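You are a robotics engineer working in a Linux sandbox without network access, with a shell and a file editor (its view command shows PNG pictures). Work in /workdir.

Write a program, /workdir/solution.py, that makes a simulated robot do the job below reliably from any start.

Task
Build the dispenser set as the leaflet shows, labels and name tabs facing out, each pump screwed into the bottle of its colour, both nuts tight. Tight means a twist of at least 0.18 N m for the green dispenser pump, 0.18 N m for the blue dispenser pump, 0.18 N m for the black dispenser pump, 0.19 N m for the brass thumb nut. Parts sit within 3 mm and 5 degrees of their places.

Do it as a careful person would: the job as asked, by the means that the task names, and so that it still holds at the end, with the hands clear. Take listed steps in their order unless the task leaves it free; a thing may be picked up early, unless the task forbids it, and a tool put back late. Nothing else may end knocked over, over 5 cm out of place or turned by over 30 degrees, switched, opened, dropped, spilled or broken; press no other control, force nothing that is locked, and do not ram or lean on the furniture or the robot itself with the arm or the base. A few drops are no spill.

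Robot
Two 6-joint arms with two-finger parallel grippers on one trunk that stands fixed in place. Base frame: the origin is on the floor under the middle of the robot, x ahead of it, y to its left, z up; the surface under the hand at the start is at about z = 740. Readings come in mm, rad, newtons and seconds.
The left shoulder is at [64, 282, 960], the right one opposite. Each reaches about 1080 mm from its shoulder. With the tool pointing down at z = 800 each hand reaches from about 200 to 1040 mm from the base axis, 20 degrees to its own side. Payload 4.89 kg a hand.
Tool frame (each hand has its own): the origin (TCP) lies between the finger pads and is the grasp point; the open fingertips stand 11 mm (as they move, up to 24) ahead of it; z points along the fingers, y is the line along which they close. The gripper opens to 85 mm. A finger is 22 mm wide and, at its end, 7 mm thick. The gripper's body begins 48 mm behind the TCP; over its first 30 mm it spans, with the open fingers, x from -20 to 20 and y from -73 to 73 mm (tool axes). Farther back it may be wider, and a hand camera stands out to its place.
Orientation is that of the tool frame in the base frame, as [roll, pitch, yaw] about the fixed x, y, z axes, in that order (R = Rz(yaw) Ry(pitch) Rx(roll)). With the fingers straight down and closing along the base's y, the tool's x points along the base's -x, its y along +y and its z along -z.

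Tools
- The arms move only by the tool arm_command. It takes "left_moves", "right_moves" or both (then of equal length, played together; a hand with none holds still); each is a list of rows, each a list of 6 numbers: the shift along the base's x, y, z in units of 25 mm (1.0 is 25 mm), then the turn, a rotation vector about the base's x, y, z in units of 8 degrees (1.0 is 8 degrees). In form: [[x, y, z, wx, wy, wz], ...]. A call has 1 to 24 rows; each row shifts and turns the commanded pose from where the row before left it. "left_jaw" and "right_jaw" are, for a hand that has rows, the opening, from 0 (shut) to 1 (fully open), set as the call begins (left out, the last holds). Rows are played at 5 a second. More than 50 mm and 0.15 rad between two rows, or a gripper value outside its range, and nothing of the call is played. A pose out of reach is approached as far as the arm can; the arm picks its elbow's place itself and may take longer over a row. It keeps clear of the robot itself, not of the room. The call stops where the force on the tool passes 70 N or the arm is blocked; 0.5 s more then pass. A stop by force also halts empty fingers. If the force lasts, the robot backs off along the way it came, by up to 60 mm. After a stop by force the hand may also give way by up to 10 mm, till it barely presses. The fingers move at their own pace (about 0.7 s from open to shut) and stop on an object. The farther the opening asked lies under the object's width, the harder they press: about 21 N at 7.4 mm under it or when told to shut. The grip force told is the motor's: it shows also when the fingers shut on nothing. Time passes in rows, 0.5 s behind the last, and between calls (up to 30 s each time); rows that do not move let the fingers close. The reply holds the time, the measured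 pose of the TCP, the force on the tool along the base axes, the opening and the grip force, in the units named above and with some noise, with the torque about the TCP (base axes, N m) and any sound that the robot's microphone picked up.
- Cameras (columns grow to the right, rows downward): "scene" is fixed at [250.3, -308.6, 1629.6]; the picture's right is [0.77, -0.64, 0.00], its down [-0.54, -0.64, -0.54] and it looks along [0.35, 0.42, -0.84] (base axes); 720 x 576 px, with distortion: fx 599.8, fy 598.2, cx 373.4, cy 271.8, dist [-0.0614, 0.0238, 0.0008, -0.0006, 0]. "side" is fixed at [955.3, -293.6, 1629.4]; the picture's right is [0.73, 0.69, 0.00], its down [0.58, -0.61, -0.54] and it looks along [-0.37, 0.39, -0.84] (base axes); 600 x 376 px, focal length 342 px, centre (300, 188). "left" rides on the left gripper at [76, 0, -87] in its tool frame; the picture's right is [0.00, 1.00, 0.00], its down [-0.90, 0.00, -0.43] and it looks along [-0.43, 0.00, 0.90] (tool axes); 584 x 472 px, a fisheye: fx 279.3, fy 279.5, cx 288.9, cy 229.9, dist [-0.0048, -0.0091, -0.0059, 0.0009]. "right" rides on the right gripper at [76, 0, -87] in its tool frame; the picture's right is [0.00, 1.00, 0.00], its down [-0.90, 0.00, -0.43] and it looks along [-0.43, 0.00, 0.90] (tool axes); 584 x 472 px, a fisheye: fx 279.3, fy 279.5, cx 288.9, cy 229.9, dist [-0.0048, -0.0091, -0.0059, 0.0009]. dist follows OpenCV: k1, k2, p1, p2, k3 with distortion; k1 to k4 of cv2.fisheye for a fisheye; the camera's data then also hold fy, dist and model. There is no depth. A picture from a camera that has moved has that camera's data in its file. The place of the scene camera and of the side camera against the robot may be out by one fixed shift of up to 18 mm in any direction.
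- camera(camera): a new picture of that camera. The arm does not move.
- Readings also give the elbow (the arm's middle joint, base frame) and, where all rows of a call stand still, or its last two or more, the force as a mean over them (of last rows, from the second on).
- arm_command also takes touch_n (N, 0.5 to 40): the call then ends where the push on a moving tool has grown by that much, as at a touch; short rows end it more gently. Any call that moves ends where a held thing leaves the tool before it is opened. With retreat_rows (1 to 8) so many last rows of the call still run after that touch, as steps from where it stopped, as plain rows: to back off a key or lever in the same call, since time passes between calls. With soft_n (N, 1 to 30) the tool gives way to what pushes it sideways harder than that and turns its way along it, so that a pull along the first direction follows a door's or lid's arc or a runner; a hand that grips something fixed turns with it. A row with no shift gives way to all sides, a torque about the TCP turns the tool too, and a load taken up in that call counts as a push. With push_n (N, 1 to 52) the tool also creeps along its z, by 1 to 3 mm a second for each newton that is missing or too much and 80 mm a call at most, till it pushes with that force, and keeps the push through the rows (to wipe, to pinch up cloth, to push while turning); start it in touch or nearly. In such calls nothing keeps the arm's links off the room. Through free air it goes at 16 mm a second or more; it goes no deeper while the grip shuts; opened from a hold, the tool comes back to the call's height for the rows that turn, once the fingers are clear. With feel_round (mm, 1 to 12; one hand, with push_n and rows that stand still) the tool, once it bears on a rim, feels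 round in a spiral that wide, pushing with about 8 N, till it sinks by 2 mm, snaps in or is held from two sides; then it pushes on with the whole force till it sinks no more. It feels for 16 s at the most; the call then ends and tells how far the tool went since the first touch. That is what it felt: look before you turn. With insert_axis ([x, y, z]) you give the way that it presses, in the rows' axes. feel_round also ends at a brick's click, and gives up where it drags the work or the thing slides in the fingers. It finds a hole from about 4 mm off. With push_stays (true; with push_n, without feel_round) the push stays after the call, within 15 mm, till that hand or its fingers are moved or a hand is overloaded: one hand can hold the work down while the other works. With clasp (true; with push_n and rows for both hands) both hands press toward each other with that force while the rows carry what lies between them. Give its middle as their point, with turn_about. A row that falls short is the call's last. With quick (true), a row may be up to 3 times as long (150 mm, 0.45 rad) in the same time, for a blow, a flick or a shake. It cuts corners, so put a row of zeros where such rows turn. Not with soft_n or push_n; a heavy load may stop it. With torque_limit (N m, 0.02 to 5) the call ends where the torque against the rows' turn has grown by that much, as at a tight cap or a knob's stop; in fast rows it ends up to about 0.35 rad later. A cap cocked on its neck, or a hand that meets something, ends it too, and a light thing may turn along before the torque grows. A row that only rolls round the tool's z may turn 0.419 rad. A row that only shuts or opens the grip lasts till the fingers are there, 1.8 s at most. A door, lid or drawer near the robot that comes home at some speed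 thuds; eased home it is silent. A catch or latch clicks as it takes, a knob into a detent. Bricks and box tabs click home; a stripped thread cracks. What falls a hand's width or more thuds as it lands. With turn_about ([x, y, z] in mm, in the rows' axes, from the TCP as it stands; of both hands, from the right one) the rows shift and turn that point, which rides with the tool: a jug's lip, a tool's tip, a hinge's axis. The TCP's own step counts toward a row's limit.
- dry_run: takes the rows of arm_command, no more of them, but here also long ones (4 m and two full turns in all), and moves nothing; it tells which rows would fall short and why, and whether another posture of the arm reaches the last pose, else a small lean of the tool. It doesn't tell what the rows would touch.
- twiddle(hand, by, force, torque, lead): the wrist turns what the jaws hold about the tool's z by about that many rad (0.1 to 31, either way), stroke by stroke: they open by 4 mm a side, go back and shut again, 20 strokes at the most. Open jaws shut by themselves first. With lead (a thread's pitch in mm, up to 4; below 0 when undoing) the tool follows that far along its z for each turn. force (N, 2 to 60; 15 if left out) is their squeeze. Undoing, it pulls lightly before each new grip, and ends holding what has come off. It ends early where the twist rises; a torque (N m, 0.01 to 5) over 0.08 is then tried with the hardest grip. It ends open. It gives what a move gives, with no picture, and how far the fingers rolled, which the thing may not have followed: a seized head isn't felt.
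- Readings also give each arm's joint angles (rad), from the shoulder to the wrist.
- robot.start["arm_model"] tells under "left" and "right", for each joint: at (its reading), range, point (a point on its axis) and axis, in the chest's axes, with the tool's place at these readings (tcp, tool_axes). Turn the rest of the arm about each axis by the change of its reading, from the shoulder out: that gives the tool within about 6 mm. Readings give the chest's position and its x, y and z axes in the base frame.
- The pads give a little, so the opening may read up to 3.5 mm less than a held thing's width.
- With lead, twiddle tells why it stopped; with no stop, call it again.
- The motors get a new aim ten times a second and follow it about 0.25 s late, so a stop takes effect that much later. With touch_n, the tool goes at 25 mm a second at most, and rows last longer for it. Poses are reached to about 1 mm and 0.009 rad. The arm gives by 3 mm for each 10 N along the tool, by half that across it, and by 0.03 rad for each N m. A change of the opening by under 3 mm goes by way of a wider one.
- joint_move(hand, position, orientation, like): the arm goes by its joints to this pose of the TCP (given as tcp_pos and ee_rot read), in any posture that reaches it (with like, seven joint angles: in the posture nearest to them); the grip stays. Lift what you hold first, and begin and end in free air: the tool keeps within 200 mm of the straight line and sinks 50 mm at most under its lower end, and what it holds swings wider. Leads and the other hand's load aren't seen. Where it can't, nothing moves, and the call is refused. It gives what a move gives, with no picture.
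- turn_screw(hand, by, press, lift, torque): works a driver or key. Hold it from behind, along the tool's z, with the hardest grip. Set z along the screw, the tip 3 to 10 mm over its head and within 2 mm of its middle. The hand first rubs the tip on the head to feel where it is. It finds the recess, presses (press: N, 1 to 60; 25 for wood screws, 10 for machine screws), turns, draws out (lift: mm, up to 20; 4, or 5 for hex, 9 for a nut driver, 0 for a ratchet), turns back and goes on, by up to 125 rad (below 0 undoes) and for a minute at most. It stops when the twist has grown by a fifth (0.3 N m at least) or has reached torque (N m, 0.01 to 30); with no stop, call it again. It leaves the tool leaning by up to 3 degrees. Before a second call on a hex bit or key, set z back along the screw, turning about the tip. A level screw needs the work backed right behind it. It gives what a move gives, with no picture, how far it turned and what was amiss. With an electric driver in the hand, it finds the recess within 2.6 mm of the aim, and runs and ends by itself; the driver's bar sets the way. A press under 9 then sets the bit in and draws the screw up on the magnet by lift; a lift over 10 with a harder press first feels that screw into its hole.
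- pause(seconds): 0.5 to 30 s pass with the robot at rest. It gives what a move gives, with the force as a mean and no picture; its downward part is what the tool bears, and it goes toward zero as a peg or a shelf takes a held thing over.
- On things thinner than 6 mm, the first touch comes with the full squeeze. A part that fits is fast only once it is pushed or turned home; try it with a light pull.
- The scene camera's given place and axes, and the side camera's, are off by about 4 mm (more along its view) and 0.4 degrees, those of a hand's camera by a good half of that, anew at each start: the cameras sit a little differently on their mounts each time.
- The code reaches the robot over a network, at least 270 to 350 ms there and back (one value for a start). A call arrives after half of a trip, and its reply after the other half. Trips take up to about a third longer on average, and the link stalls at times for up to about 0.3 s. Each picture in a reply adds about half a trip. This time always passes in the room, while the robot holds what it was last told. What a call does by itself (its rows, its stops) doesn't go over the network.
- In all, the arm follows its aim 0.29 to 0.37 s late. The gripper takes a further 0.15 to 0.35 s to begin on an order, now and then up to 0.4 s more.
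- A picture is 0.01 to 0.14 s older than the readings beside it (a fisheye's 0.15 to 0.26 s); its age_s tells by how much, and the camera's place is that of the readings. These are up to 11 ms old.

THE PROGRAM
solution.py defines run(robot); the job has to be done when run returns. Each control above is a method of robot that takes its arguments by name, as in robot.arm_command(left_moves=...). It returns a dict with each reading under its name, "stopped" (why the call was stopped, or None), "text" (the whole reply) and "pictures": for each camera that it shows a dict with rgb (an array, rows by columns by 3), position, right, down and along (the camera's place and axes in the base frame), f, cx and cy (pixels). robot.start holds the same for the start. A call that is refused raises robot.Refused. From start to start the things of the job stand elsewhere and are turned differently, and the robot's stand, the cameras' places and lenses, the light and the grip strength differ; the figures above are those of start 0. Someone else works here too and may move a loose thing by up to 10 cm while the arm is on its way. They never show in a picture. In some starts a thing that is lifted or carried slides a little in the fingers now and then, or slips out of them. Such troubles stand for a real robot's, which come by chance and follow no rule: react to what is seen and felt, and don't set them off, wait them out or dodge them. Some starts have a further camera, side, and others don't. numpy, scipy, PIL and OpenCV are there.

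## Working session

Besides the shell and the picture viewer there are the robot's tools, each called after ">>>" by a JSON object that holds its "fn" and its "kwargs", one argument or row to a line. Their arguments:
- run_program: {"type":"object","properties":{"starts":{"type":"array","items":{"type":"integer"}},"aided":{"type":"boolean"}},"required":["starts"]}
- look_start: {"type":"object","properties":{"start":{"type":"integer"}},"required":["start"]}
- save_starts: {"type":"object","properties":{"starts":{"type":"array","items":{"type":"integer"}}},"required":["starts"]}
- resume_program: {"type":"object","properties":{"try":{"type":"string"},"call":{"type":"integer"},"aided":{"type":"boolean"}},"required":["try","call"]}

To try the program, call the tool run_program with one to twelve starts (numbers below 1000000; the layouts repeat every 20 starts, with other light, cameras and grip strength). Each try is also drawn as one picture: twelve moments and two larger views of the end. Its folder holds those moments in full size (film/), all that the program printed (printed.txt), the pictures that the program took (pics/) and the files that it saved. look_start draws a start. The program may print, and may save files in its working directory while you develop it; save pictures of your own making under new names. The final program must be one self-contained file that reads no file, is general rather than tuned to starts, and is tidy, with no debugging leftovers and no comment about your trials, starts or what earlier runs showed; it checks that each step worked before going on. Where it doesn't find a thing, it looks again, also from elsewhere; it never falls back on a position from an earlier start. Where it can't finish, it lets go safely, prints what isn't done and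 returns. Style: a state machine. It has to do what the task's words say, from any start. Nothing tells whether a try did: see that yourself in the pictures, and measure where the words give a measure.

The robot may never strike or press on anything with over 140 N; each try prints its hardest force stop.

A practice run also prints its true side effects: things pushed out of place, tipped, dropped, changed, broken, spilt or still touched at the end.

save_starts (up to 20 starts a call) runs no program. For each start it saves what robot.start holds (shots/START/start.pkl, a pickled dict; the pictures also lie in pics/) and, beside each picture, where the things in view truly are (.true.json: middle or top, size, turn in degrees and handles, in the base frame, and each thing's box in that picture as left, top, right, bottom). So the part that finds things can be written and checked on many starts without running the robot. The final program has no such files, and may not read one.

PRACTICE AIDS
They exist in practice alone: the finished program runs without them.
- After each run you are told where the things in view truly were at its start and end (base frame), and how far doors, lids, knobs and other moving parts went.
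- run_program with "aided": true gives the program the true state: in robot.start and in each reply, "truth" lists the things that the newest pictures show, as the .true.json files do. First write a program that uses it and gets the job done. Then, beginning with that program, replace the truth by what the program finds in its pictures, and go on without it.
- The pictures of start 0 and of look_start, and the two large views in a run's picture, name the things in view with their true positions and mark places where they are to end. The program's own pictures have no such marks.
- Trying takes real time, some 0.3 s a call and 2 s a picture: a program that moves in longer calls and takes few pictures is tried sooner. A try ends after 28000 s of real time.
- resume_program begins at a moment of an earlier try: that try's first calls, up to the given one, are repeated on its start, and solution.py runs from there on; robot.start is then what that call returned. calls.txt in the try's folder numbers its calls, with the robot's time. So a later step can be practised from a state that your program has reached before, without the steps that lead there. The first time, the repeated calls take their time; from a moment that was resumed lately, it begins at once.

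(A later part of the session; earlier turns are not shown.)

```bash
cd /workdir; wc -l src/*.py; cat src/10_geometry.py src/20_vision.py src/30_shapes.py
```

```text
  226 src/10_geometry.py
  274 src/20_vision.py
   93 src/30_shapes.py
  235 src/40_parts.py
  179 src/50_arm.py
  152 src/60_bench.py
   64 src/70_finding.py
  561 src/80_job.py
 1784 total
import enum
import functools
import itertools
from collections import Counter, namedtuple

import cv2
import numpy as np
from scipy.spatial import ConvexHull
from scipy.spatial.transform import Rotation

# Lengths are in mm and angles in degrees, unless a name says otherwise.

# --------------------------------------------------------------------------
# Geometry
# --------------------------------------------------------------------------

X, Y, Z = np.eye(3)


def turn(vector):
    """The rotation matrix of a rotation vector."""
    return cv2.Rodrigues(np.radians(np.asarray(vector, float)))[0]


def turn_of(matrix):
    """The rotation vector of a rotation matrix."""
    return Rotation.from_matrix(matrix).as_rotvec(degrees=True)


def wrap(angle, period=360.0):
    return (angle + period / 2) % period - period / 2


def dot(first, second):
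    return np.einsum("...i,...i", first, second)


def length(vector):
    return np.sqrt(dot(vector, vector))


def unit(vector):
    return vector / (length(vector)[..., None] + 1e-12)


def heading(vector):
    return float(np.degrees(np.arctan2(vector[1], vector[0])))


class Pose:
    """A frame: its origin p, and its axes as the columns of R."""

    def __init__(self, p=(0, 0, 0), R=None):
        self.p = np.array(p, float)
        self.R = np.eye(3) if R is None else np.array(R, float)

    def __matmul__(self, other):
        return Pose(self.at(other.p), self.R @ other.R)

    def __repr__(self):
        x, y, z = self.p
        return f"[{x:.1f}, {y:.1f}, {z:.1f}] yaw {self.yaw:.1f} tilt {self.tilt:.1f}"

    def at(self, points):
        return np.asarray(points, float) @ self.R.T + self.p

    def inv(self):
        return Pose(-self.p @ self.R, self.R.T)

    def shifted(self, shift):
        return Pose(self.p + shift, self.R)

    def at_height(self, z):
        return Pose([self.p[0], self.p[1], z], self.R)

    def turned(self, vector, about=None):
        """Turned about the outer frame's axes, through a point (or its own origin)."""
        about = self.p if about is None else about
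        matrix = turn(vector)
        return Pose(about + matrix @ (self.p - about), matrix @ self.R)

    def nudged(self, step):
        """Shifted by step[:3] and turned by step[3:], in its own axes."""
        return self @ Pose(step[:3], turn(step[3:]))

    def step_to(self, other):
        """The step with which nudged() gives the other pose."""
        relative = self.inv() @ other
        return np.r_[relative.p, turn_of(relative.R)]

    @property
    def yaw(self):
        return heading(self.R[:, 0])

    @property
    def tilt(self):
        return float(np.degrees(np.arccos(np.clip(self.R[2, 2], -1, 1))))


def level(x, y, z, yaw=0.0):
    return Pose([x, y, z], turn(yaw * Z))


def pointing_down(yaw=0.0, lean=0.0):
    """Tool axes. At yaw 0 the fingers close along y; a lean points them towards +x."""
    return turn(yaw * Z) @ turn(-lean * Y) @ np.diag([-1.0, 1.0, -1.0])


def corners(xs, ys, zs):
    return np.array(list(itertools.product(xs, ys, zs)), float)


def disc(centre, radius, step):
    """The points of a level grid around a centre, the nearest first."""
    ticks = np.arange(-(radius // step), radius // step + 1) * step
    shifts = corners(ticks, ticks, [0])
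    shifts = shifts[np.argsort(length(shifts), kind="stable")]
    return centre + shifts[length(shifts) <= radius]


def skin(block, spacing):
    """Points all over the convex hull of a set of points."""
    hull = ConvexHull(block)
    points = [block[hull.vertices]]
    for a, b, c in block[hull.simplices]:
        count = int(length(np.array([a - b, b - c, c - a])).max() / spacing * 2) + 1
        u, v = np.triu_indices(count + 1)
        points.append((np.outer(u, a) + np.outer(v - u, b) + np.outer(count - v, c)) / count)
    points = np.vstack(points)
    return points[np.unique(np.rint(points / spacing), axis=0, return_index=True)[1]]


def balls(points, radius):
    """Rows of x, y, z and radius."""
    return np.c_[points, np.full(len(points), float(radius))]


class Solid:
    """A box whose upright edges are rounded. A single number for an axis is a half size."""

    def __init__(self, xs, ys, zs, radius=0.0, frame=Pose()):
        self.bounds = np.array([(-span, span) if np.isscalar(span) else span for span in (xs, ys, zs)], float)
        self.radius, self.frame = radius, frame
        self.middle = frame.at(self.bounds.mean(1))
        self.half = np.ptp(self.bounds, axis=1) / 2
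        self.extent = abs(frame.R) @ self.half

    def moved(self, pose):
        return Solid(*self.bounds, self.radius, pose @ self.frame)

    def distance(self, points):
        over = abs((points - self.middle) @ self.frame.R) - self.half
        flat, up = over[..., :2] + self.radius, over[..., 2]
        side = length(np.maximum(flat, 0)) + np.minimum(flat.max(-1), 0) - self.radius
        return np.hypot(np.maximum(side, 0), np.maximum(up, 0)) + np.minimum(np.maximum(side, up), 0)

    def block(self):
        """The solid as a convex set of points."""
        core = corners(*np.outer(self.half - [self.radius, self.radius, 0], (-1, 1)))
        ring = np.array([turn(angle * Z) @ X for angle in range(0, 360, 30)]) * self.radius
        points = np.unique((core[:, None] + ring).reshape(-1, 3).round(6), axis=0)
        return self.middle + points @ self.frame.R.T


def clearance(spheres, solids, enough):
    """How far some balls keep off the solids, counted up to what is enough."""
    points, radii = spheres[:, :3], spheres[:, 3]
    margin = radii.max() + enough
    low, high = points.min(0), points.max(0)
    middle, extent = (low + high) / 2, (high - low) / 2 + margin
    gap = enough
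    for solid in solids:
        if (abs(solid.middle - middle) < solid.extent + extent).all():
            near = (abs(points - solid.middle) < solid.extent + margin).all(1)
            gap = (solid.distance(points[near]) - radii[near]).min(initial=gap)
    return gap


# --------------------------------------------------------------------------
# The hand's shape, in the tool frame
# --------------------------------------------------------------------------

FULL_OPENING = 85.0
CAMERA = np.array([76.0, 0.0, -87.0])


def fingertip(opening):
    """How far the fingertips stand ahead of the TCP."""
    return float(np.interp(opening, [0, 20, 28, 38, 48, 60, 72, 85],
                           [23.7, 23.9, 23.5, 22.6, 21.2, 18.9, 15.7, 11.0]))


def gripper_blocks(opening):
    """The fingers, their links and the palm, as convex sets of points in the tool frame."""
    half, tip = opening / 2, fingertip(opening)
    knuckle_y = np.interp(opening, [0, 38, 85], [62, 67, 69])
    knuckle_z = np.interp(opening, [0, 38, 85], [-62, -75, -91])
    pad = corners((-11, 11), (half, half + 7.5), (tip, tip - 38))
    back = corners((-11, 11), (half + 6, half + 13), (tip - 6, tip - 38))
    links = np.vstack([corners((-14, 14), (half + 1, half + 13), [tip - 38]),
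                       corners((-14, 14), [half + 31], [tip - 45]),
                       corners((-14, 14), [knuckle_y], [knuckle_z]),
                       corners((-20, 20), (half + 1, half + 13), [tip - 46]),
                       corners((-20, 20), (6, 30), [-84])])
    palm = np.vstack([corners((-12, 12), (-20, 20), [-49]), corners((-18, 18), (-40, 40), [-85])])
    return [block * [1, side, 1] for block in (pad, back, links) for side in (-1, 1)] + [palm]


@functools.cache
def hand_balls(opening):
    """Balls that cover the hand, with some room to spare."""
    blocks = gripper_blocks(opening) + [corners((-54, -30), (-22, 22), (-85, -121)),
                                        corners((64, 97), (-16, 16), (-84, -115)),
                                        corners((35, 66), (-16, 16), (-105, -126)),
                                        corners((-20, 20), (-45, 45), (-85, -102)),
                                        Solid(38, 38, (-205, -102), 38).block()]
    return np.vstack([balls(skin(block, 5), 1.5) for block in blocks[:4]]
                     + [balls(skin(block, 9), 4) for block in blocks[4:]])


def viewpoint(target, distance, bearing, slant):
    """The tool pose whose camera looks at a target along a bearing, slant degrees off the vertical."""
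    axes = pointing_down(bearing, slant - 15)
    return Pose(target - distance * pointing_down(bearing, slant)[:, 2] - axes @ CAMERA, axes)


# --------------------------------------------------------------------------
# Pictures, and fitting a part's edges to them
# --------------------------------------------------------------------------

# Weights of red, green and blue whose sum rises on the way off a thing of that colour.
TINTS = {"green": (1.2, -1.4, 0.4), "blue": (1.2, 0.0, -1.0), "brass": (-0.7, -0.3, 1.0), "wood": (-0.6, -0.2, 1.0),
         "black": (0.33, 0.33, 0.33), "shade": (0.33, 0.33, 0.33), "steel": (0.33, 0.33, 0.33)}


def is_coloured(rgb, colour):
    """Which of these balanced pixels may be of that colour. Steel mirrors any colour."""
    red, green, blue = np.moveaxis(rgb, -1, 0)
    if colour == "green":
        return green > 1.25 * np.maximum(red, blue) + 0.015
    if colour == "blue":
        return (blue > 1.35 * red + 0.03) & (blue > green)
    if colour == "brass":
        return (blue < 0.42 * green - 0.02) & (green > 0.6 * red) & (green < red)
    if colour == "black":
        return (rgb.max(-1) < 0.36) & (np.maximum(green, blue) < 1.25 * red + 0.04) & (red < blue + 0.14)
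    return np.ones(red.shape, bool)


class Mount:
    """How a hand camera sits against its stated place, as a step for Pose.nudged."""

    SPREAD = np.array([3.0, 3.0, 6.0, 0.4, 0.4, 0.4])

    def __init__(self):
        self.error = np.zeros(6)


class View:
    """A picture of a hand camera, balanced so that the table is grey."""

    def __init__(self, picture, mount, tool, opening):
        left, _, right = np.linalg.svd(np.array([picture[k] for k in ("right", "down", "along")]).T)
        self.stated = Pose(picture["position"], left @ right)
        self.mount, self.tool = mount, tool
        self.focal = np.array([picture["f"], picture.get("fy", picture["f"])])
        self.centre = np.array([picture["cx"], picture["cy"]])
        self.dist = np.array(picture["dist"][:4], float)
        self.rgb = picture["rgb"].astype(np.float32)
        self.clear = self._lens_circle()
        self.hide(tool.at(block) for block in gripper_blocks(opening))
        self._balance()

    @property
    def pose(self):
        return self.stated.nudged(self.mount.error)

    def _lens_circle(self):
        rows, columns = np.indices(self.rgb.shape[:2])
        inside = np.hypot(columns - self.centre[0], rows - self.centre[1]) < 1.03 * self.focal[0]
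        inside[:3] = inside[-3:] = inside[:, :3] = inside[:, -3:] = False
        return inside.astype(np.uint8)

    def _balance(self):
        pixels = self.rgb[::3, ::3][self.clear[::3, ::3] > 0] + 1
        grey = pixels.mean(1)
        bright = pixels[(grey >= np.median(grey)) & (grey <= np.percentile(grey, 97))]
        tint = np.log(bright / bright.mean(1, keepdims=True))
        cast = np.zeros(3)
        for width in (0.12, 0.08, 0.05, 0.03, 0.03):
            weight = np.exp(-0.5 * (length(tint - cast) / width) ** 2) + 1e-12
            cast = weight @ tint / weight.sum()
        self.rgb *= (np.exp(-cast) / np.percentile(grey, 80)).astype(np.float32)
        self.smooth = cv2.GaussianBlur(self.rgb, (0, 0), 0.7)

    def hide(self, blocks, margin=6):
        """Leave out what lies behind these convex sets of points."""
        for block in blocks:
            first, second = np.triu_indices(len(block), 1)
            share = np.linspace(0, 1, 6)[:, None, None]
            points = (block[first] * share + block[second] * (1 - share)).reshape(-1, 3)
            hull = cv2.convexHull(np.rint(self.project(points)).astype(np.int32))
            cv2.fillConvexPoly(self.clear, hull, 0)
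            cv2.polylines(self.clear, [hull], True, 0, 2 * margin)

    def project(self, points):
        pose = self.pose
        local = (points - pose.p) @ pose.R
        radius = np.hypot(local[..., 0], local[..., 1]) + 1e-9
        angle = np.minimum(np.arctan2(radius, local[..., 2]), 1.5)
        bent = angle * np.polyval([*self.dist[::-1], 1], angle * angle)
        return local[..., :2] * (bent / radius)[..., None] * self.focal + self.centre

    def sees(self, pixels):
        return sample(self.clear, pixels, cv2.INTER_NEAREST) > 0

    def shows(self, points, detail):
        """Which points are in the picture, and near enough to make out a detail of that size."""
        return self.sees(self.project(points)) & (1.4 * length(points - self.pose.p) < detail * self.focal[0])

    def gaps(self, points, colour):
        """How far each point lies, across the line of sight, from the nearest patch of that colour."""
        pixels = cv2.distanceTransform((~is_coloured(self.smooth, colour)).astype(np.uint8), cv2.DIST_L2, 3)
        return sample(pixels, self.project(points), cv2.INTER_NEAREST) * length(points - self.pose.p) / self.focal[0]


def sample(image, pixels, how=cv2.INTER_LINEAR):
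    """The image's values at an array of (column, row) places; zero outside of it."""
    flat = pixels.reshape(-1, 2)
    padded = np.zeros(((len(flat) // 512 + 1) * 512, 2), np.float32)
    padded[:len(flat)] = flat
    values = cv2.remap(image, padded.reshape(-1, 512, 2), None, how)
    return values.reshape(len(padded), -1)[:len(flat)].reshape(pixels.shape[:-1] + image.shape[2:])


class Edges:
    """Points along a part's edges, in its own frame.

    Each has the edge's direction (along), the way off the part (out), the normals of the faces beside
    it and the part's colour there. It shows where just one of those faces is seen; a print has only one.
    """

    FIELDS = ("point", "along", "out", "face", "other_face", "colour")

    def __init__(self, point, along, out, face, other_face, colour):
        self.point, self.along, self.out, self.face, self.other_face = (
            np.array(np.broadcast_to(value, np.shape(point)), float) for value in (point, along, out, face, other_face))
        self.colour = np.array(np.broadcast_to(colour, len(point)))
        self.tint = np.array([TINTS[name] for name in self.colour]).reshape(-1, 3)
        self.signed = self.colour != "steel"

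    def __add__(self, other):
        return Edges(*(np.concatenate([getattr(self, name), getattr(other, name)]) for name in self.FIELDS))

    def __getitem__(self, which):
        return Edges(*(getattr(self, name)[which] for name in self.FIELDS))

    def moved(self, pose):
        return Edges(pose.at(self.point), *(getattr(self, name) @ pose.R.T for name in self.FIELDS[1:-1]), self.colour)

    def showing(self, eye):
        """Which points show from the eye (or from each of several eyes), given in the part's frame."""
        first, second = (eye @ face.T - (self.point * face).sum(1) for face in (self.face, self.other_face))
        steep = first > 0.22 * length(eye - self.point.mean(0))[..., None]
        return np.where(self.other_face.any(1), (first > 0) != (second > 0), steep)

    def painted(self, rgb, which=slice(None)):
        """Which of these pixels, taken at some of the points, have the part's colour."""
        result = np.zeros(rgb.shape[:-1], bool)
        for name in set(self.colour):
            rows = (self.colour == name)[which]
            result[rows] = is_coloured(rgb[rows], name)
        return result


class Match:
    """The edge in one view that lies nearest to each showing point of a part."""

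    STEP = 0.5

    def __init__(self, edges, pose, view, reach):
        edges = edges[edges.showing(pose.inv().at(view.pose.p))]
        pixel = view.project(pose.at(edges.point))
        along = unit(view.project(pose.at(edges.point + 0.2 * edges.along)) - pixel)
        normal = along[:, ::-1] * [1, -1]
        outward = view.project(pose.at(edges.point + 0.2 * edges.out)) - pixel
        normal *= np.where((normal * outward).sum(1) < 0, -1, 1)[:, None]
        offset, strength = self._strongest(edges, view, pixel, along, normal, reach)
        target = pixel + offset[:, None] * normal
        seen = view.sees(pixel) & view.sees(target)
        found = seen & (strength > 0.035)
        self.view, self.showing, self.expected = view, len(pixel), int(seen.sum())
        self.point, self.target, self.normal = edges.point[found], target[found], normal[found]
        self.weight = np.minimum(strength[found] / 0.12, 1)

    def _strongest(self, edges, view, pixel, along, normal, reach):
        offsets = np.arange(-reach - 3, reach + 1.6, self.STEP)
        line = pixel[:, None] + offsets[:, None] * normal[:, None]
        colour = sum(sample(view.rgb, line + side * along[:, None], cv2.INTER_CUBIC)
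                     for side in (-1.5, -0.5, 0.5, 1.5)) / 4
        painted = edges.painted(colour)
        value, grey = (colour[:, 3:] * edges.tint[:, None]).sum(2), colour[:, 6:-3].mean(2)
        slope = value[:, 4:] + value[:, 3:-1] - value[:, 1:-3] - value[:, :-4]
        slope = np.where(edges.signed[:, None], slope, abs(slope)) / 1.5
        before, here, after = slope[:, :-2], slope[:, 1:-1], slope[:, 2:]
        peak = (here >= before) & (here > after) & (painted[:, :-9] | painted[:, 3:-6])
        strength, offsets = np.where(peak, here, 0) / (grey + 0.15), offsets[6:-3]
        merit = np.sqrt(np.clip(strength, 1e-9, 0.5)) * np.exp(-0.7 * (offsets / reach) ** 2)
        best = np.arange(len(pixel)), merit.argmax(1)
        fine = (after - before)[best] / (2 * np.maximum((2 * here - before - after)[best], 1e-6))
        return offsets[best[1]] + self.STEP * np.clip(fine, -0.5, 0.5), strength[best]

    def misses(self, pose):
        return ((self.view.project(pose.at(self.point)) - self.target) * self.normal).sum(1)

    def hits(self, pose):
        return self.weight[abs(self.misses(pose)) < 1.2].sum()


class Fit:
    """A part's pose as fitted to its edges in some views, beginning at a guess.

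    spread says how far the guess may be off (0 holds it fixed), as a step in the given frame or else
    in level axes at the part's origin. The mounts that are named are fitted along with it.
    quality is the share of the expected edge points that were found in their place, best_quality is
    that share in the two best views alone, and doubt is what is left of the spread.
    """

    def __init__(self, edges, guess, views, spread, reaches=(6, 4, 2.5, 2, 2), frame=None, mounts=()):
        self.frame, self.mounts = frame or Pose(guess.p), mounts
        self.guess = self.frame.inv() @ guess
        spread = np.concatenate([spread] + [mount.SPREAD for mount in mounts]).astype(float)
        state = np.concatenate([np.zeros(6)] + [mount.error for mount in mounts])
        free = np.flatnonzero(spread)
        prior = np.diag(spread[free] ** -2)
        for reach in reaches:
            self.matches = [Match(edges, self._take(state), view, reach) for view in views]
            misses = self._misses(state)
            slopes = np.stack([(self._misses(state + 0.01 * np.eye(len(state))[i]) - misses) / 0.01
                               for i in free], 1)
            trust = np.concatenate([match.weight for match in self.matches])
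            step = np.zeros(len(free))
            for width in reach * np.array([0.8, 0.5, 0.3, 0.25, 0.25]):
                weighted = slopes.T * trust / (1 + ((misses + slopes @ step) / width) ** 2)
                certainty = weighted @ slopes + prior
                step = -np.linalg.solve(certainty, weighted @ misses + prior @ state[free])
            state[free] += step
        self.pose = self._take(state)
        hits, expected, showing = np.array([(match.hits(self.pose), match.expected, match.showing)
                                            for match in self.matches]).T
        self.expected = expected.sum()
        self.quality = hits.sum() / max(self.expected, 12)
        self.best_quality = np.sort(hits / np.maximum(np.maximum(expected, 0.7 * showing), 12))[-2:].mean()
        doubt = np.zeros(len(state))
        doubt[free] = np.sqrt(np.diag(np.linalg.inv(certainty)))
        self.doubt = doubt[:6]

    def _take(self, state):
        for index, mount in enumerate(self.mounts, 1):
            mount.error = state[6 * index:6 * index + 6].copy()
        return self.frame.nudged(state[:6]) @ self.guess

    def _misses(self, state):
        pose = self._take(state)
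        return np.concatenate([match.misses(pose) for match in self.matches])


def contrast(edges, origins, views, gap):
    """For the edges shifted to each of many origins: how well the colour steps across them (-1 to 1)."""
    total, count = np.zeros(len(origins)), np.zeros(len(origins))
    for view in views:
        shown = np.flatnonzero(view.shows(origins + edges.point.mean(0), gap))
        place, which = np.nonzero(edges.showing(view.pose.p - origins[shown]))
        points = origins[shown[place]] + edges.point[which]
        across = unit(np.cross(edges.along[which], view.pose.p - points))
        across *= gap * np.sign(dot(across, edges.out[which]))[:, None]
        inner, outer = view.project(points - across), view.project(points + across)
        seen = view.sees(inner) & view.sees(outer)
        inside, outside = sample(view.smooth, inner), sample(view.smooth, outer)
        rise = np.tanh(dot(np.log((outside + 0.08) / (inside + 0.08)), edges.tint[which]) / 0.3)
        rise = np.minimum(np.where(edges.signed[which], rise, abs(rise)), 0.3 + edges.painted(inside, which))
        total += np.bincount(shown[place], rise * seen, len(origins))
        count += np.bincount(shown[place], 0.4 + 0.6 * seen, len(origins))
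    return total / (count + 10)


def search(edges, origins, rest, yaws, views, gap, keep=1):
    """The poses that suit the views best, for a part in its rest at any of the origins and yaws."""
    found = []
    for yaw in yaws:
        pose = level(0, 0, 0, yaw) @ rest
        scores = contrast(edges.moved(pose), origins, views, gap)
        found += [(scores[i], origins[i], pose) for i in np.argsort(-scores)[:20 * keep]]
    best = []
    for score, origin, pose in sorted(found, key=lambda entry: -entry[0]):
        if len(best) < keep and score > 0.1 and all(length(origin - other) > 7 * gap for other, _ in best):
            best.append((origin, pose))
    return [pose.shifted(origin) for origin, pose in best]


# --------------------------------------------------------------------------
# Shapes. An outline is a pair: points in the plane z = 0, and their outward normals.
# --------------------------------------------------------------------------

NO_FACE = np.zeros(3)


def bearings(angles):
    angles = np.radians(angles)
    return np.c_[np.cos(angles), np.sin(angles), 0 * angles]


def oval(half_x, half_y, angles):
    """The outline of an ellipse, where its normals have these headings."""
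    normals, size = bearings(angles), [half_x, half_y, 0]
    return unit(normals * size) * size, normals


def circle(radius, count):
    return oval(radius, radius, np.arange(count) * 360 / count)


def rectangle(half_x, half_y, spacing, radius=0.0):
    """The outline of a rectangle with rounded corners."""
    points, normals = [], []
    for quarter in range(4):
        half_out, half_side = np.roll([half_x, half_y], quarter)
        axes = turn(90 * quarter * Z)
        straight = half_side - radius
        count = int(np.ceil(2 * straight / spacing))
        for side in (np.arange(count) + 0.5) / count * 2 * straight - straight:
            points.append(axes @ [half_out, side, 0])
            normals.append(axes @ X)
        count = int(round(radius * np.pi / 2 / spacing))
        for normal in bearings((np.arange(count) + 0.5) / max(count, 1) * 90):
            points.append(axes @ ([half_out - radius, straight, 0] + radius * normal))
            normals.append(axes @ normal)
    return np.array(points), np.array(normals)


def teardrop(radius, tip_x, tip_radius, droop):
    """The outline of a pump's head, which sinks a little towards its tip."""
    share = np.linspace(0.1, 0.95, 9)
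    share = np.r_[np.zeros(13), share, np.ones(5), share]
    normals = bearings(np.r_[np.arange(90, 271, 15), [283] * 9, np.arange(-60, 61, 30), [77] * 9])
    radii = radius + share * (tip_radius - radius) + 2 * share * (1 - share)
    return normals * radii[:, None] + np.outer(share, tip_x * X) - np.outer(share ** 2, droop * Z), normals


def rim(outline, middle, colour):
    """The edge of an opening in a level face."""
    points, normals = outline
    return Edges(points + middle, np.cross(Z, normals), normals, Z, NO_FACE, colour)


def border(outline, z, out, colour):
    """The upper or lower edge of what is printed round an upright prism."""
    points, normals = outline
    return Edges(points + z * Z, np.cross(Z, normals), out, normals, NO_FACE, colour)


def slab(outline, bottom, top, colour):
    """The upper and lower edges of an upright prism, as far as they bound it in a view."""
    points, normals = outline
    lower, upper = (Edges(points + z * Z, np.cross(Z, normals), normals + 0.3 * face, face, normals, colour)
                    for z, face in ((bottom, -Z), (top, Z)))
    return lower + upper


def flanks(outline, heights, colour):
    """The upright lines that bound a prism in a view."""
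    normals = np.tile(bearings(np.arange(5, 360, 10)), (len(heights), 1))
    points = outline[0][(outline[0] @ normals.T).argmax(0)] + np.outer(np.repeat(heights, 36), Z)
    return Edges(points, Z, normals, normals @ turn(5 * Z), normals @ turn(-5 * Z), colour)


# The base's frame lies on the table under the middle pocket; the name tabs are on its -x side.
BASE_TOP = 32.0
POCKET_PITCH = 72.0
POST_Y = 128.0
TROUGH_X = -47.0
SLOT_X = -78.0


@functools.cache
def base_edges(spacing):
    edges = slab(rectangle(61.9, 145.9, 2 * spacing), 0, BASE_TOP, "wood").moved(Pose(-30 * X))
    for y in (-POCKET_PITCH, 0, POCKET_PITCH):
        edges += rim(rectangle(19.85, 25.3, spacing, 16.3), [0, y, BASE_TOP], "shade")
        edges += rim(rectangle(3.1, 27.6, spacing), [SLOT_X, y, BASE_TOP], "shade")
    return edges
```

```bash
cd /workdir; cat src/40_parts.py src/50_arm.py
```

```text
# --------------------------------------------------------------------------
# The parts. A part's frame has its origin under its middle, x along its length and its label on -y.
# --------------------------------------------------------------------------

# pose: the tool in the part's frame; opening: of the fingers on their way there.
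Grasp = namedtuple("Grasp", "pose width opening cost")

# pose: the part over what it rests on; yaws: the turns at which it is searched for.
Rest = namedtuple("Rest", "pose yaws")

HALF_TURN = level(0, 0, 0, 180)


def pinch(point, depth, yaw, lean, width, opening, cost=0.0):
    """A grasp at a point of the part, with the fingertips going past it by a depth."""
    pose = Pose(point, pointing_down(yaw, lean)).nudged([0, 0, depth - fingertip(width), 0, 0, 0])
    return Grasp(pose, width, opening, cost)


class Part:
    """What is known of one part. The subclasses describe each kind:

    solids   its shape
    stand    the shape of what it is stored in, with the part at the first of its rests
    rests    the ways it can rest
    core     a point of it, and how near to that its colour shows from any side
    grain    the step in which it is searched for
    socket   how much of its foot is hidden once it is put in
    grasps   the ways to hold it
    spins    the turns that leave it the same
    draw     how far it is lifted out of where it rests
    entry    how far over where it is set on it is clear of the set
    sunk     how far over where it is set on it has found its way in
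    guides   the points of it that have to find their way in
    pitch    the pitch of its thread, which runs over an angle of thread
    """

    stand = ()
    grain = 4.0
    socket = 0.0
    spins = (0,)
    draw = 22.0
    guides = ((0, 0, 0),)
    pitch, thread = 0.0, 0.0

    def __init__(self, name, colour, goal):
        self.name, self.colour, self.goal = name, colour, goal
        self.pose = None
        self.measured = False
        self.last_seen = None
        self.stored_at = None
        self.seated = False
        self.turned = 0.0
        self.tight = False
        self.finished = False
        self.skin = np.vstack([skin(solid.block(), 8) for solid in self.solids])
        self.edges, self.sunken_edges = self.edges_above(0.5), self.edges_above(self.socket)

    @property
    def set_on(self):
        """Where it is let go of: its goal, or the start of its thread."""
        return self.goal.turned(self.thread * Z).shifted(self.pitch * self.thread / 360 * Z)

    def top(self, pose):
        return pose.at(self.skin)[:, 2].max()

    def edges_at(self, pose):
        return self.sunken_edges if length(pose.p - self.goal.p) < 6 else self.edges

    def likely(self, places, rest, views):
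        """Those of the places over which most views show the part's colour."""
        point, radius = self.core
        cores = places + rest.at(point)
        shown = np.array([view.shows(cores, 0.6 * self.grain) for view in views])
        votes = (shown & np.array([view.gaps(cores, self.colour) <= radius for view in views])).sum(0)
        return places[(votes >= 2) & (votes > 0.4 * shown.sum(0))]

    def right_way_round(self, pose, views):
        """The pose or its half turn, whichever has the label where the views show it."""
        return pose

    def lose(self, where):
        self.pose, self.last_seen = None, where
        self.measured = self.seated = False


class Bottle(Part):
    BAND = (24.8, 19.6)
    solids = (Solid(24.5, 19, (0, 106), 18), Solid(13, 13, (106, 128), 13))
    rests = (Rest(Pose(), (0, 60, 120)),)
    core = ((0, 0, 84), 22)
    grasps = [pinch([0, 0, 82 + abs(lean) / 6], 8, yaw, lean, 38, opening, abs(lean - 2) + (58 - opening))
              for yaw in (0, 180) for lean in range(-48, 49, 12) for opening in (58, 48)]
    entry, sunk = 31.0, 8.0

    def edges_above(self, z):
        band = oval(*self.BAND, np.arange(0, 360, 7.5))
        return (border(band, 88.3, Z, self.colour) + border(band, 79.8, -Z, self.colour)
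                + flanks(band, (81, 84, 87), self.colour))

    def stripe(self):
        """The lower edge of the stripe that heads the label."""
        return border(oval(*self.BAND, np.arange(-135, -44, 7.5)), 74.3, -Z, self.colour)

    def labelled_edges(self):
        """The band and the label's stripe, whose ends tell the bottle's yaw."""
        sides = np.repeat([-1, 1], 8)
        points, normals = oval(*self.BAND, 52.5 * sides - 90)
        heights = np.outer(np.tile(np.linspace(75.4, 76.2, 8), 2), Z)
        ends = Edges(points + heights, Z, np.cross(Z, normals) * sides[:, None], normals, NO_FACE, self.colour)
        return self.edges + self.stripe() + ends

    def right_way_round(self, pose, views):
        def evidence(way):
            matches = [Match(self.stripe(), way, view, 2) for view in views]
            return sum(match.hits(way) - 0.2 * match.expected for match in matches)

        pose = max((pose, pose @ HALF_TURN), key=evidence)
        return Fit(self.labelled_edges(), pose, views, [2, 2, 0, 0, 0, 8], frame=pose).pose


class Bar(Part):
    solids = (Solid(143, 24, (0, 4)),)
    stand = (Solid((-107, -95), 32, (-14, 0)), Solid((95, 107), 32, (-14, 0)), Solid(100, 5, (-14, -10)))
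    rests = (Rest(level(0, 0, 14), range(0, 180, 6)), Rest(Pose(), range(0, 180, 6)))
    core, grain = ((0, 0, 2), 0), 7.0
    grasps = [pinch([0, 0, 2], depth, 0, lean, 48, 64, abs(lean) + 9 - depth)
              for lean in (-15, 0, 15) for depth in (9, 0.4)]
    spins = (0, 180)
    entry, sunk = 23.0, 6.0
    guides = ((POST_Y, 0, 0), (-POST_Y, 0, 0))

    def edges_above(self, z):
        edges = slab(rectangle(142.8, 23.7, 7), 0, 4, self.colour)
        points, normals = circle(16.8, 23)
        for x in (-POCKET_PITCH, 0, POCKET_PITCH):
            edges += slab((points + x * X, -normals), 0, 4, self.colour)
        return edges

    def likely(self, places, rest, views):
        """Steel has no colour of its own, so the bar is told by its middle hole."""
        hole = rim(circle(16.8, 12), 4 * Z, self.colour).moved(rest)
        return places[np.argsort(-contrast(hole, places, views, 4))[:150]]


class Nut(Part):
    solids = (Solid(13.5, 13.5, (0, 14), 13.5),)
    rests = (Rest(Pose(), (0,)),)
    core = ((0, 0, 10), 5)
    grasps = [pinch([0, 0, 7], depth - abs(lean) / 14, 0, lean, 27, opening, abs(lean) + (43 - opening))
              for lean in range(-28, 29, 7) for opening, depth in ((43, 4), (34, 1.5))]
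    spins = range(0, 360, 10)
    entry, sunk = 10.0, 3.0
    pitch, thread = 1.0, 2160.0
    turning, turning_yaws = pinch([0, 0, 7], 3.5, 0, 0, 27, 37), range(0, 360, 30)

    def edges_above(self, z):
        return slab(circle(12.8, 36), 3.9, 13.8, self.colour) + flanks(circle(12.8, 72), (6, 9, 12), self.colour)


class Pump(Part):
    """Its frame lies under the collar, with x along the nozzle."""

    solids = (Solid(14, 14, (0, 17), 14), Solid(8, 8, (17, 33), 8), Solid(10, 10, (33, 48), 10),
              Solid((0, 32), 5, (38, 48), 4), Solid(2.5, 2.5, (-108, 0), 2.5))
    stand = (Solid(29, 36, (-115, 0)), Solid(45, 36, (-115, -111)))
    rests = (Rest(level(0, 0, 115), range(0, 360, 20)),)
    core = ((0, 0, 8), 9)
    grasps = [pinch([0, 0, 9], depth, yaw, lean, 28, 41, abs(lean)) for yaw in (0, 180)
              for lean, depth in ((0, 3.5), (-12, 3.5), (12, 3.5), (-22, 3), (22, 3), (-32, 1.5), (32, 1.5))]
    draw, entry, sunk = 125.0, 127.0, 5.0
    pitch, thread = 3.0, 536.0
    turning, turning_yaws = pinch([0, 0, 9], 3.5, 0, 0, 28, 39), (0, 180)

    def edges_above(self, z):
        return (slab(circle(13.6, 36), 1.6, 15.2, self.colour) + flanks(circle(13.6, 72), (4, 8, 12), self.colour)
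                + slab(teardrop(8.9, 26.5, 3.1, 2), 43.5, 46.7, self.colour))


class Trough(Part):
    solids = (Solid(110, 18, (0, 2.5)), Solid((-110, -107), 18, (0, 16)), Solid((107, 110), 18, (0, 16)),
              Solid(110, (-18, -15), (0, 16)), Solid(110, (15, 18), (0, 16)))
    rests = (Rest(Pose(), range(0, 180, 6)),)
    core, grain, socket = ((0, 0, 8), 16), 7.0, 6.0
    grasps = [pinch([108.6, 0, 12], 3.4, yaw, 18, 3, 20) for yaw in (90, 270)]
    spins = (0, 180)
    entry, sunk = 13.0, 2.5
    guides = ((110, 0, 0), (-110, 0, 0))

    def edges_above(self, z):
        return slab(rectangle(109.7, 17.7, 4), z, 14.9, self.colour)


class Tab(Part):
    solids = (Solid(27, 2.5, (0, 28)),)
    stand = (Solid(36, 20, (-5, 9)),)
    rests = (Rest(level(0, 0, 5), range(-180, 0, 12)),)
    core, socket = ((0, 0, 19), 5), 8.5
    grasps = [pinch([0, 0, 20], depth, 90, lean, 54, 68, abs(lean - 15))
              for lean, depth in ((15, 6), (22, 5), (30, 4), (0, 8))]
    entry, sunk = 14.0, 5.0

    def edges_above(self, z):
        return (slab(rectangle(26.6, 2.55, 3), z, 27.3, self.colour)
                + flanks((corners((-26.6, 26.6), (-2.5, 2.5), [0]), None), (13, 16, 19, 22, 25), self.colour))

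    def edges_at(self, pose):
        return self.sunken_edges if pose.tilt < 20 else self.edges

    def right_way_round(self, pose, views):
        sights = [unit(pose.inv().at(view.pose.p))[1] for view in views]
        index = np.argmax(np.abs(sights))
        view, side = views[index], np.sign(sights[index])
        if abs(sights[index]) < 0.4:
            return pose
        rows = corners(np.arange(-20, 20, 0.5), [2.5 * side], (17.5, 19, 20.5))
        grey = sample(view.smooth, view.project(pose.at(rows))).mean(1).reshape(-1, 3)
        lettered = (grey - cv2.blur(grey, (1, 15))).std() > 0.035 * (grey.mean() + 0.05)
        return pose if lettered == (side < 0) else pose @ HALF_TURN


def leaflet_parts(base):
    """All parts with their goals, in the order of the leaflet."""
    def goal(x, y, z):
        return base @ level(x, y, z, -90)

    row = (("black", -POCKET_PITCH), ("blue", 0), ("green", POCKET_PITCH))
    return ([Bottle(f"{colour} bottle", colour, goal(0, y, 6)) for colour, y in row]
            + [Bar("locking bar", "steel", goal(0, 0, 114))]
            + [Nut(f"{side} nut", "brass", goal(0, y, 118)) for side, y in (("left", POST_Y), ("right", -POST_Y))]
            + [Pump(f"{colour} pump", colour, goal(0, y, 120)) for colour, y in row]
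            + [Trough("drip trough", "black", goal(TROUGH_X, 0, 26))]
            + [Tab(f"{colour} name tab", colour, goal(SLOT_X, y, 22)) for colour, y in row])


# --------------------------------------------------------------------------
# One arm with its gripper and camera
# --------------------------------------------------------------------------

ROLL_LIMIT = 170.0

Posture = namedtuple("Posture", "spare fold bearing roll joints")


class Setback(Exception):
    """A step did not go as it should."""


class Arm:
    def __init__(self, robot, side):
        self.robot, self.side = robot, side
        self.reply = robot.start
        self.offset = np.zeros(3)
        self.aim = self.pose
        self.mount = Mount()
        self.outward = 1 if side == "left" else -1
        self.parking = Pose([380, 600 * self.outward, 1080], pointing_down())
        model = robot.start["arm_model"][side]
        points, axes = np.array(model["point"]), np.array(model["axis"])
        self.shoulder = np.array(robot.start["chest position"]) + points[0]
        self.wrist_offset = (points[6] - points[0]) @ axes[1]
        self.wrist_link = abs((points[6] - points[5]) @ axes[5])
        self.hand_length = abs((model["tcp"] - points[5]) @ axes[6])
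        self.full_stretch = length(np.cross(np.diff(points[[1, 3, 4]], axis=0), axes[1])).sum()

    def reading(self, name):
        return np.array(self.reply[f"{self.side}_{name}"], float)

    @property
    def pose(self):
        axes = Rotation.from_euler("xyz", self.reading("ee_rot")).as_matrix()
        return Pose(self.reading("tcp_pos") + self.offset, axes)

    @property
    def opening(self):
        return float(self.reading("width"))

    @property
    def torque(self):
        """The twist against turning clockwise, in N m."""
        return float(self.reading("ft_torque")[2])

    def calibrate(self, views):
        """Find by how much the readings of the tool's place are off against the places of its camera."""
        own = [view for view in views if view.mount is self.mount]
        terms = np.vstack([np.c_[view.tool.R, X, Y] for view in own])
        *_, x, y = np.linalg.lstsq(terms, np.concatenate([view.stated.p - view.tool.p for view in own]), rcond=None)[0]
        self.offset += [x, y, 0]
        self.aim = self.aim.shifted([x, y, 0])

    def posture(self, pose):
        """For a tool pose: how much further the arm could stretch and fold, the heading of its plane,
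        how far the last joint is from the middle of its range, and the joints' places from the shoulder out."""
        pointing = pose.R[:, 2]
        wrist = pose.p - self.hand_length * pointing - self.shoulder
        bearing = heading(wrist) - np.degrees(np.arcsin(np.clip(self.wrist_offset / length(wrist[:2]), -1, 1)))
        across = turn(bearing * Z) @ Y
        link = unit(np.cross(pointing, across))
        bend = wrist - self.wrist_link * link
        forearm_end = bend - self.wrist_offset * across
        stretch = length(forearm_end)
        rise = np.sqrt(max(self.full_stretch ** 2 - stretch ** 2, 0)) / 2
        elbow = 0.53 * forearm_end + rise * np.cross(forearm_end / stretch, across)
        roll = heading([-pose.R[:, 0] @ link, -pose.R[:, 1] @ link])
        joints = self.shoulder + np.array([np.zeros(3), elbow, forearm_end, bend, wrist])
        fold = min(stretch - 165, forearm_end @ np.cross(across, Z) - 85)
        return Posture(self.full_stretch - stretch, fold, bearing, roll, joints)

    def strain(self, pose):
        """How awkward a pose is for the arm; endless if it is out of reach."""
        spare, fold, _, roll, _ = self.posture(pose)
        if min(spare, fold) < 14 or abs(roll) > ROLL_LIMIT - 5 or pose.R[2, 2] > -0.45:
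            return np.inf
        return 0.2 * max(60 - min(spare, fold), 0) + 0.02 * abs(roll)

    def reaches(self, pose):
        return self.strain(pose) < np.inf

    def within_reach(self, pose):
        """The pose, drawn in or pushed out as far as the arm needs it."""
        for _ in range(4):
            spare, fold, bearing, _, _ = self.posture(pose)
            if min(spare, fold) >= 6:
                break
            pose = pose.shifted((min(spare - 6, 0) - min(fold - 6, 0)) * turn(bearing * Z) @ X)
        return pose

    def limbs(self, pose):
        """Balls that cover the arm down to the wrist."""
        joints = self.posture(pose).joints
        return balls(np.vstack([np.linspace(a, b, count) for a, b, count in zip(joints, joints[1:], (8, 8, 4, 3))]), 72)

    def split(self, pose):
        """The tool's yaw, counted within the wrist's range, and its lean as a rotation vector."""
        _, _, z, w = Rotation.from_matrix(pose.R @ pointing_down()).as_quat()
        posture = self.posture(pose)
        near = posture.bearing + posture.roll
        yaw = near + wrap(2 * np.degrees(np.arctan2(z, w)) - near)
        return yaw, turn_of(turn(-yaw * Z) @ pose.R @ pointing_down())

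    def line(self, start, end, speed):
        """The poses of the rows from one pose to another; fast lines ease in and out."""
        (yaw_a, lean_a), (yaw_b, lean_b) = self.split(start), self.split(end)
        angle = np.hypot(yaw_b - yaw_a, length(lean_b - lean_a))
        count = int(np.ceil(max(length(end.p - start.p) / (speed / 5), angle / 7.5, 1)))
        steps = np.r_[0.35, 0.7, np.ones(count - 2), 0.7, 0.35] if count > 2 and speed > 50 else np.ones(count)
        shares = np.cumsum(steps) / steps.sum()
        axes = [turn((yaw_a + share * (yaw_b - yaw_a)) * Z) @ turn(lean_a + share * (lean_b - lean_a)) @ pointing_down()
                for share in shares]
        return [self.within_reach(Pose(start.p + share * (end.p - start.p), R)) for share, R in zip(shares, axes)]

    def play(self, poses, opening=None, **options):
        """Move through these poses, one to a row. Gives the reason of a stop, or None."""
        if opening is not None:
            options[f"{self.side}_jaw"] = float(np.clip(opening / FULL_OPENING, 0, 1))
        for first in range(0, len(poses), 24):
            track = [self.aim] + poses[first:first + 24]
            rows = [np.r_[(b.p - a.p) / 25, turn_of(b.R @ a.R.T) / 8].round(6).tolist()
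                    for a, b in zip(track, track[1:])]
            self.reply = self.robot.arm_command(**{f"{self.side}_moves": rows}, **options)
            yields = "push_n" in options
            stop = self.reply["stopped"]
            if not stop and not yields and length(self.pose.p - track[-1].p) > 8:
                stop = "short of its aim"
            self.aim = self.pose if stop or yields else track[-1]
            if stop:
                return stop
        return None

    def move(self, *targets, speed=220, opening=None):
        """Move through free air."""
        track = [self.aim, *targets]
        legs = [(a, b) for a, b in zip(track, track[1:]) if length(a.step_to(b)) > 0.01] or [track[:2]]
        stop = self.play([pose for a, b in legs for pose in self.line(a, b, speed)], opening)
        if stop:
            raise Setback(f"the {self.side} arm was {stop}")

    def settle(self, target, points=((0, 0, 0),), within=0.4):
        """Correct the aim till these points of the tool frame are in their places.

        The arm ignores tiny moves, so each correction rides on a small hop.
        """
        for attempt in range(6):
            miss = target.at(points) - self.pose.at(points)
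            if length(miss * [1, 1, 0.25]).max() < within + 0.06 * attempt:
                break
            gain = 0.8 if attempt == 0 else 0.5
            aim = self.aim.shifted(gain * miss.mean(0))
            if len(points) > 1:
                aim = aim.turned(0.5 * turn_of(target.R @ self.pose.R.T) * Z, aim.at(points).mean(0))
            self.play([aim.shifted(3 * Z), aim, aim])

    def feel(self, shift, force, speed=15):
        """Move by a shift, or till something pushes back. Tells whether it did."""
        return self.play(self.line(self.aim, self.aim.shifted(shift), speed), touch_n=force) is not None

    def twist(self, angle, step=23.5, pitch=0.0, rest=0, **options):
        """Turn clockwise about the vertical, following a thread. Gives the reason of a stop, or None."""
        angles = np.linspace(0, angle, int(abs(angle) / step) + 2)[1:]
        poses = [self.aim.turned(-part * Z).shifted(-pitch * part / 360 * Z) for part in angles]
        return self.play(poses + rest * poses[-1:], **options)

    def grip(self, opening):
        """Set the fingers and wait till they stand."""
        self.play([self.aim] * 3, opening)
        return self.opening

    def look(self):
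        self.reply = self.robot.pause(seconds=0.5)
        self.aim = self.aim.nudged(0.5 * self.aim.step_to(self.pose))
        picture = self.robot.camera(camera=self.side)["pictures"][self.side]
        return View(picture, self.mount, self.pose, self.opening)
```

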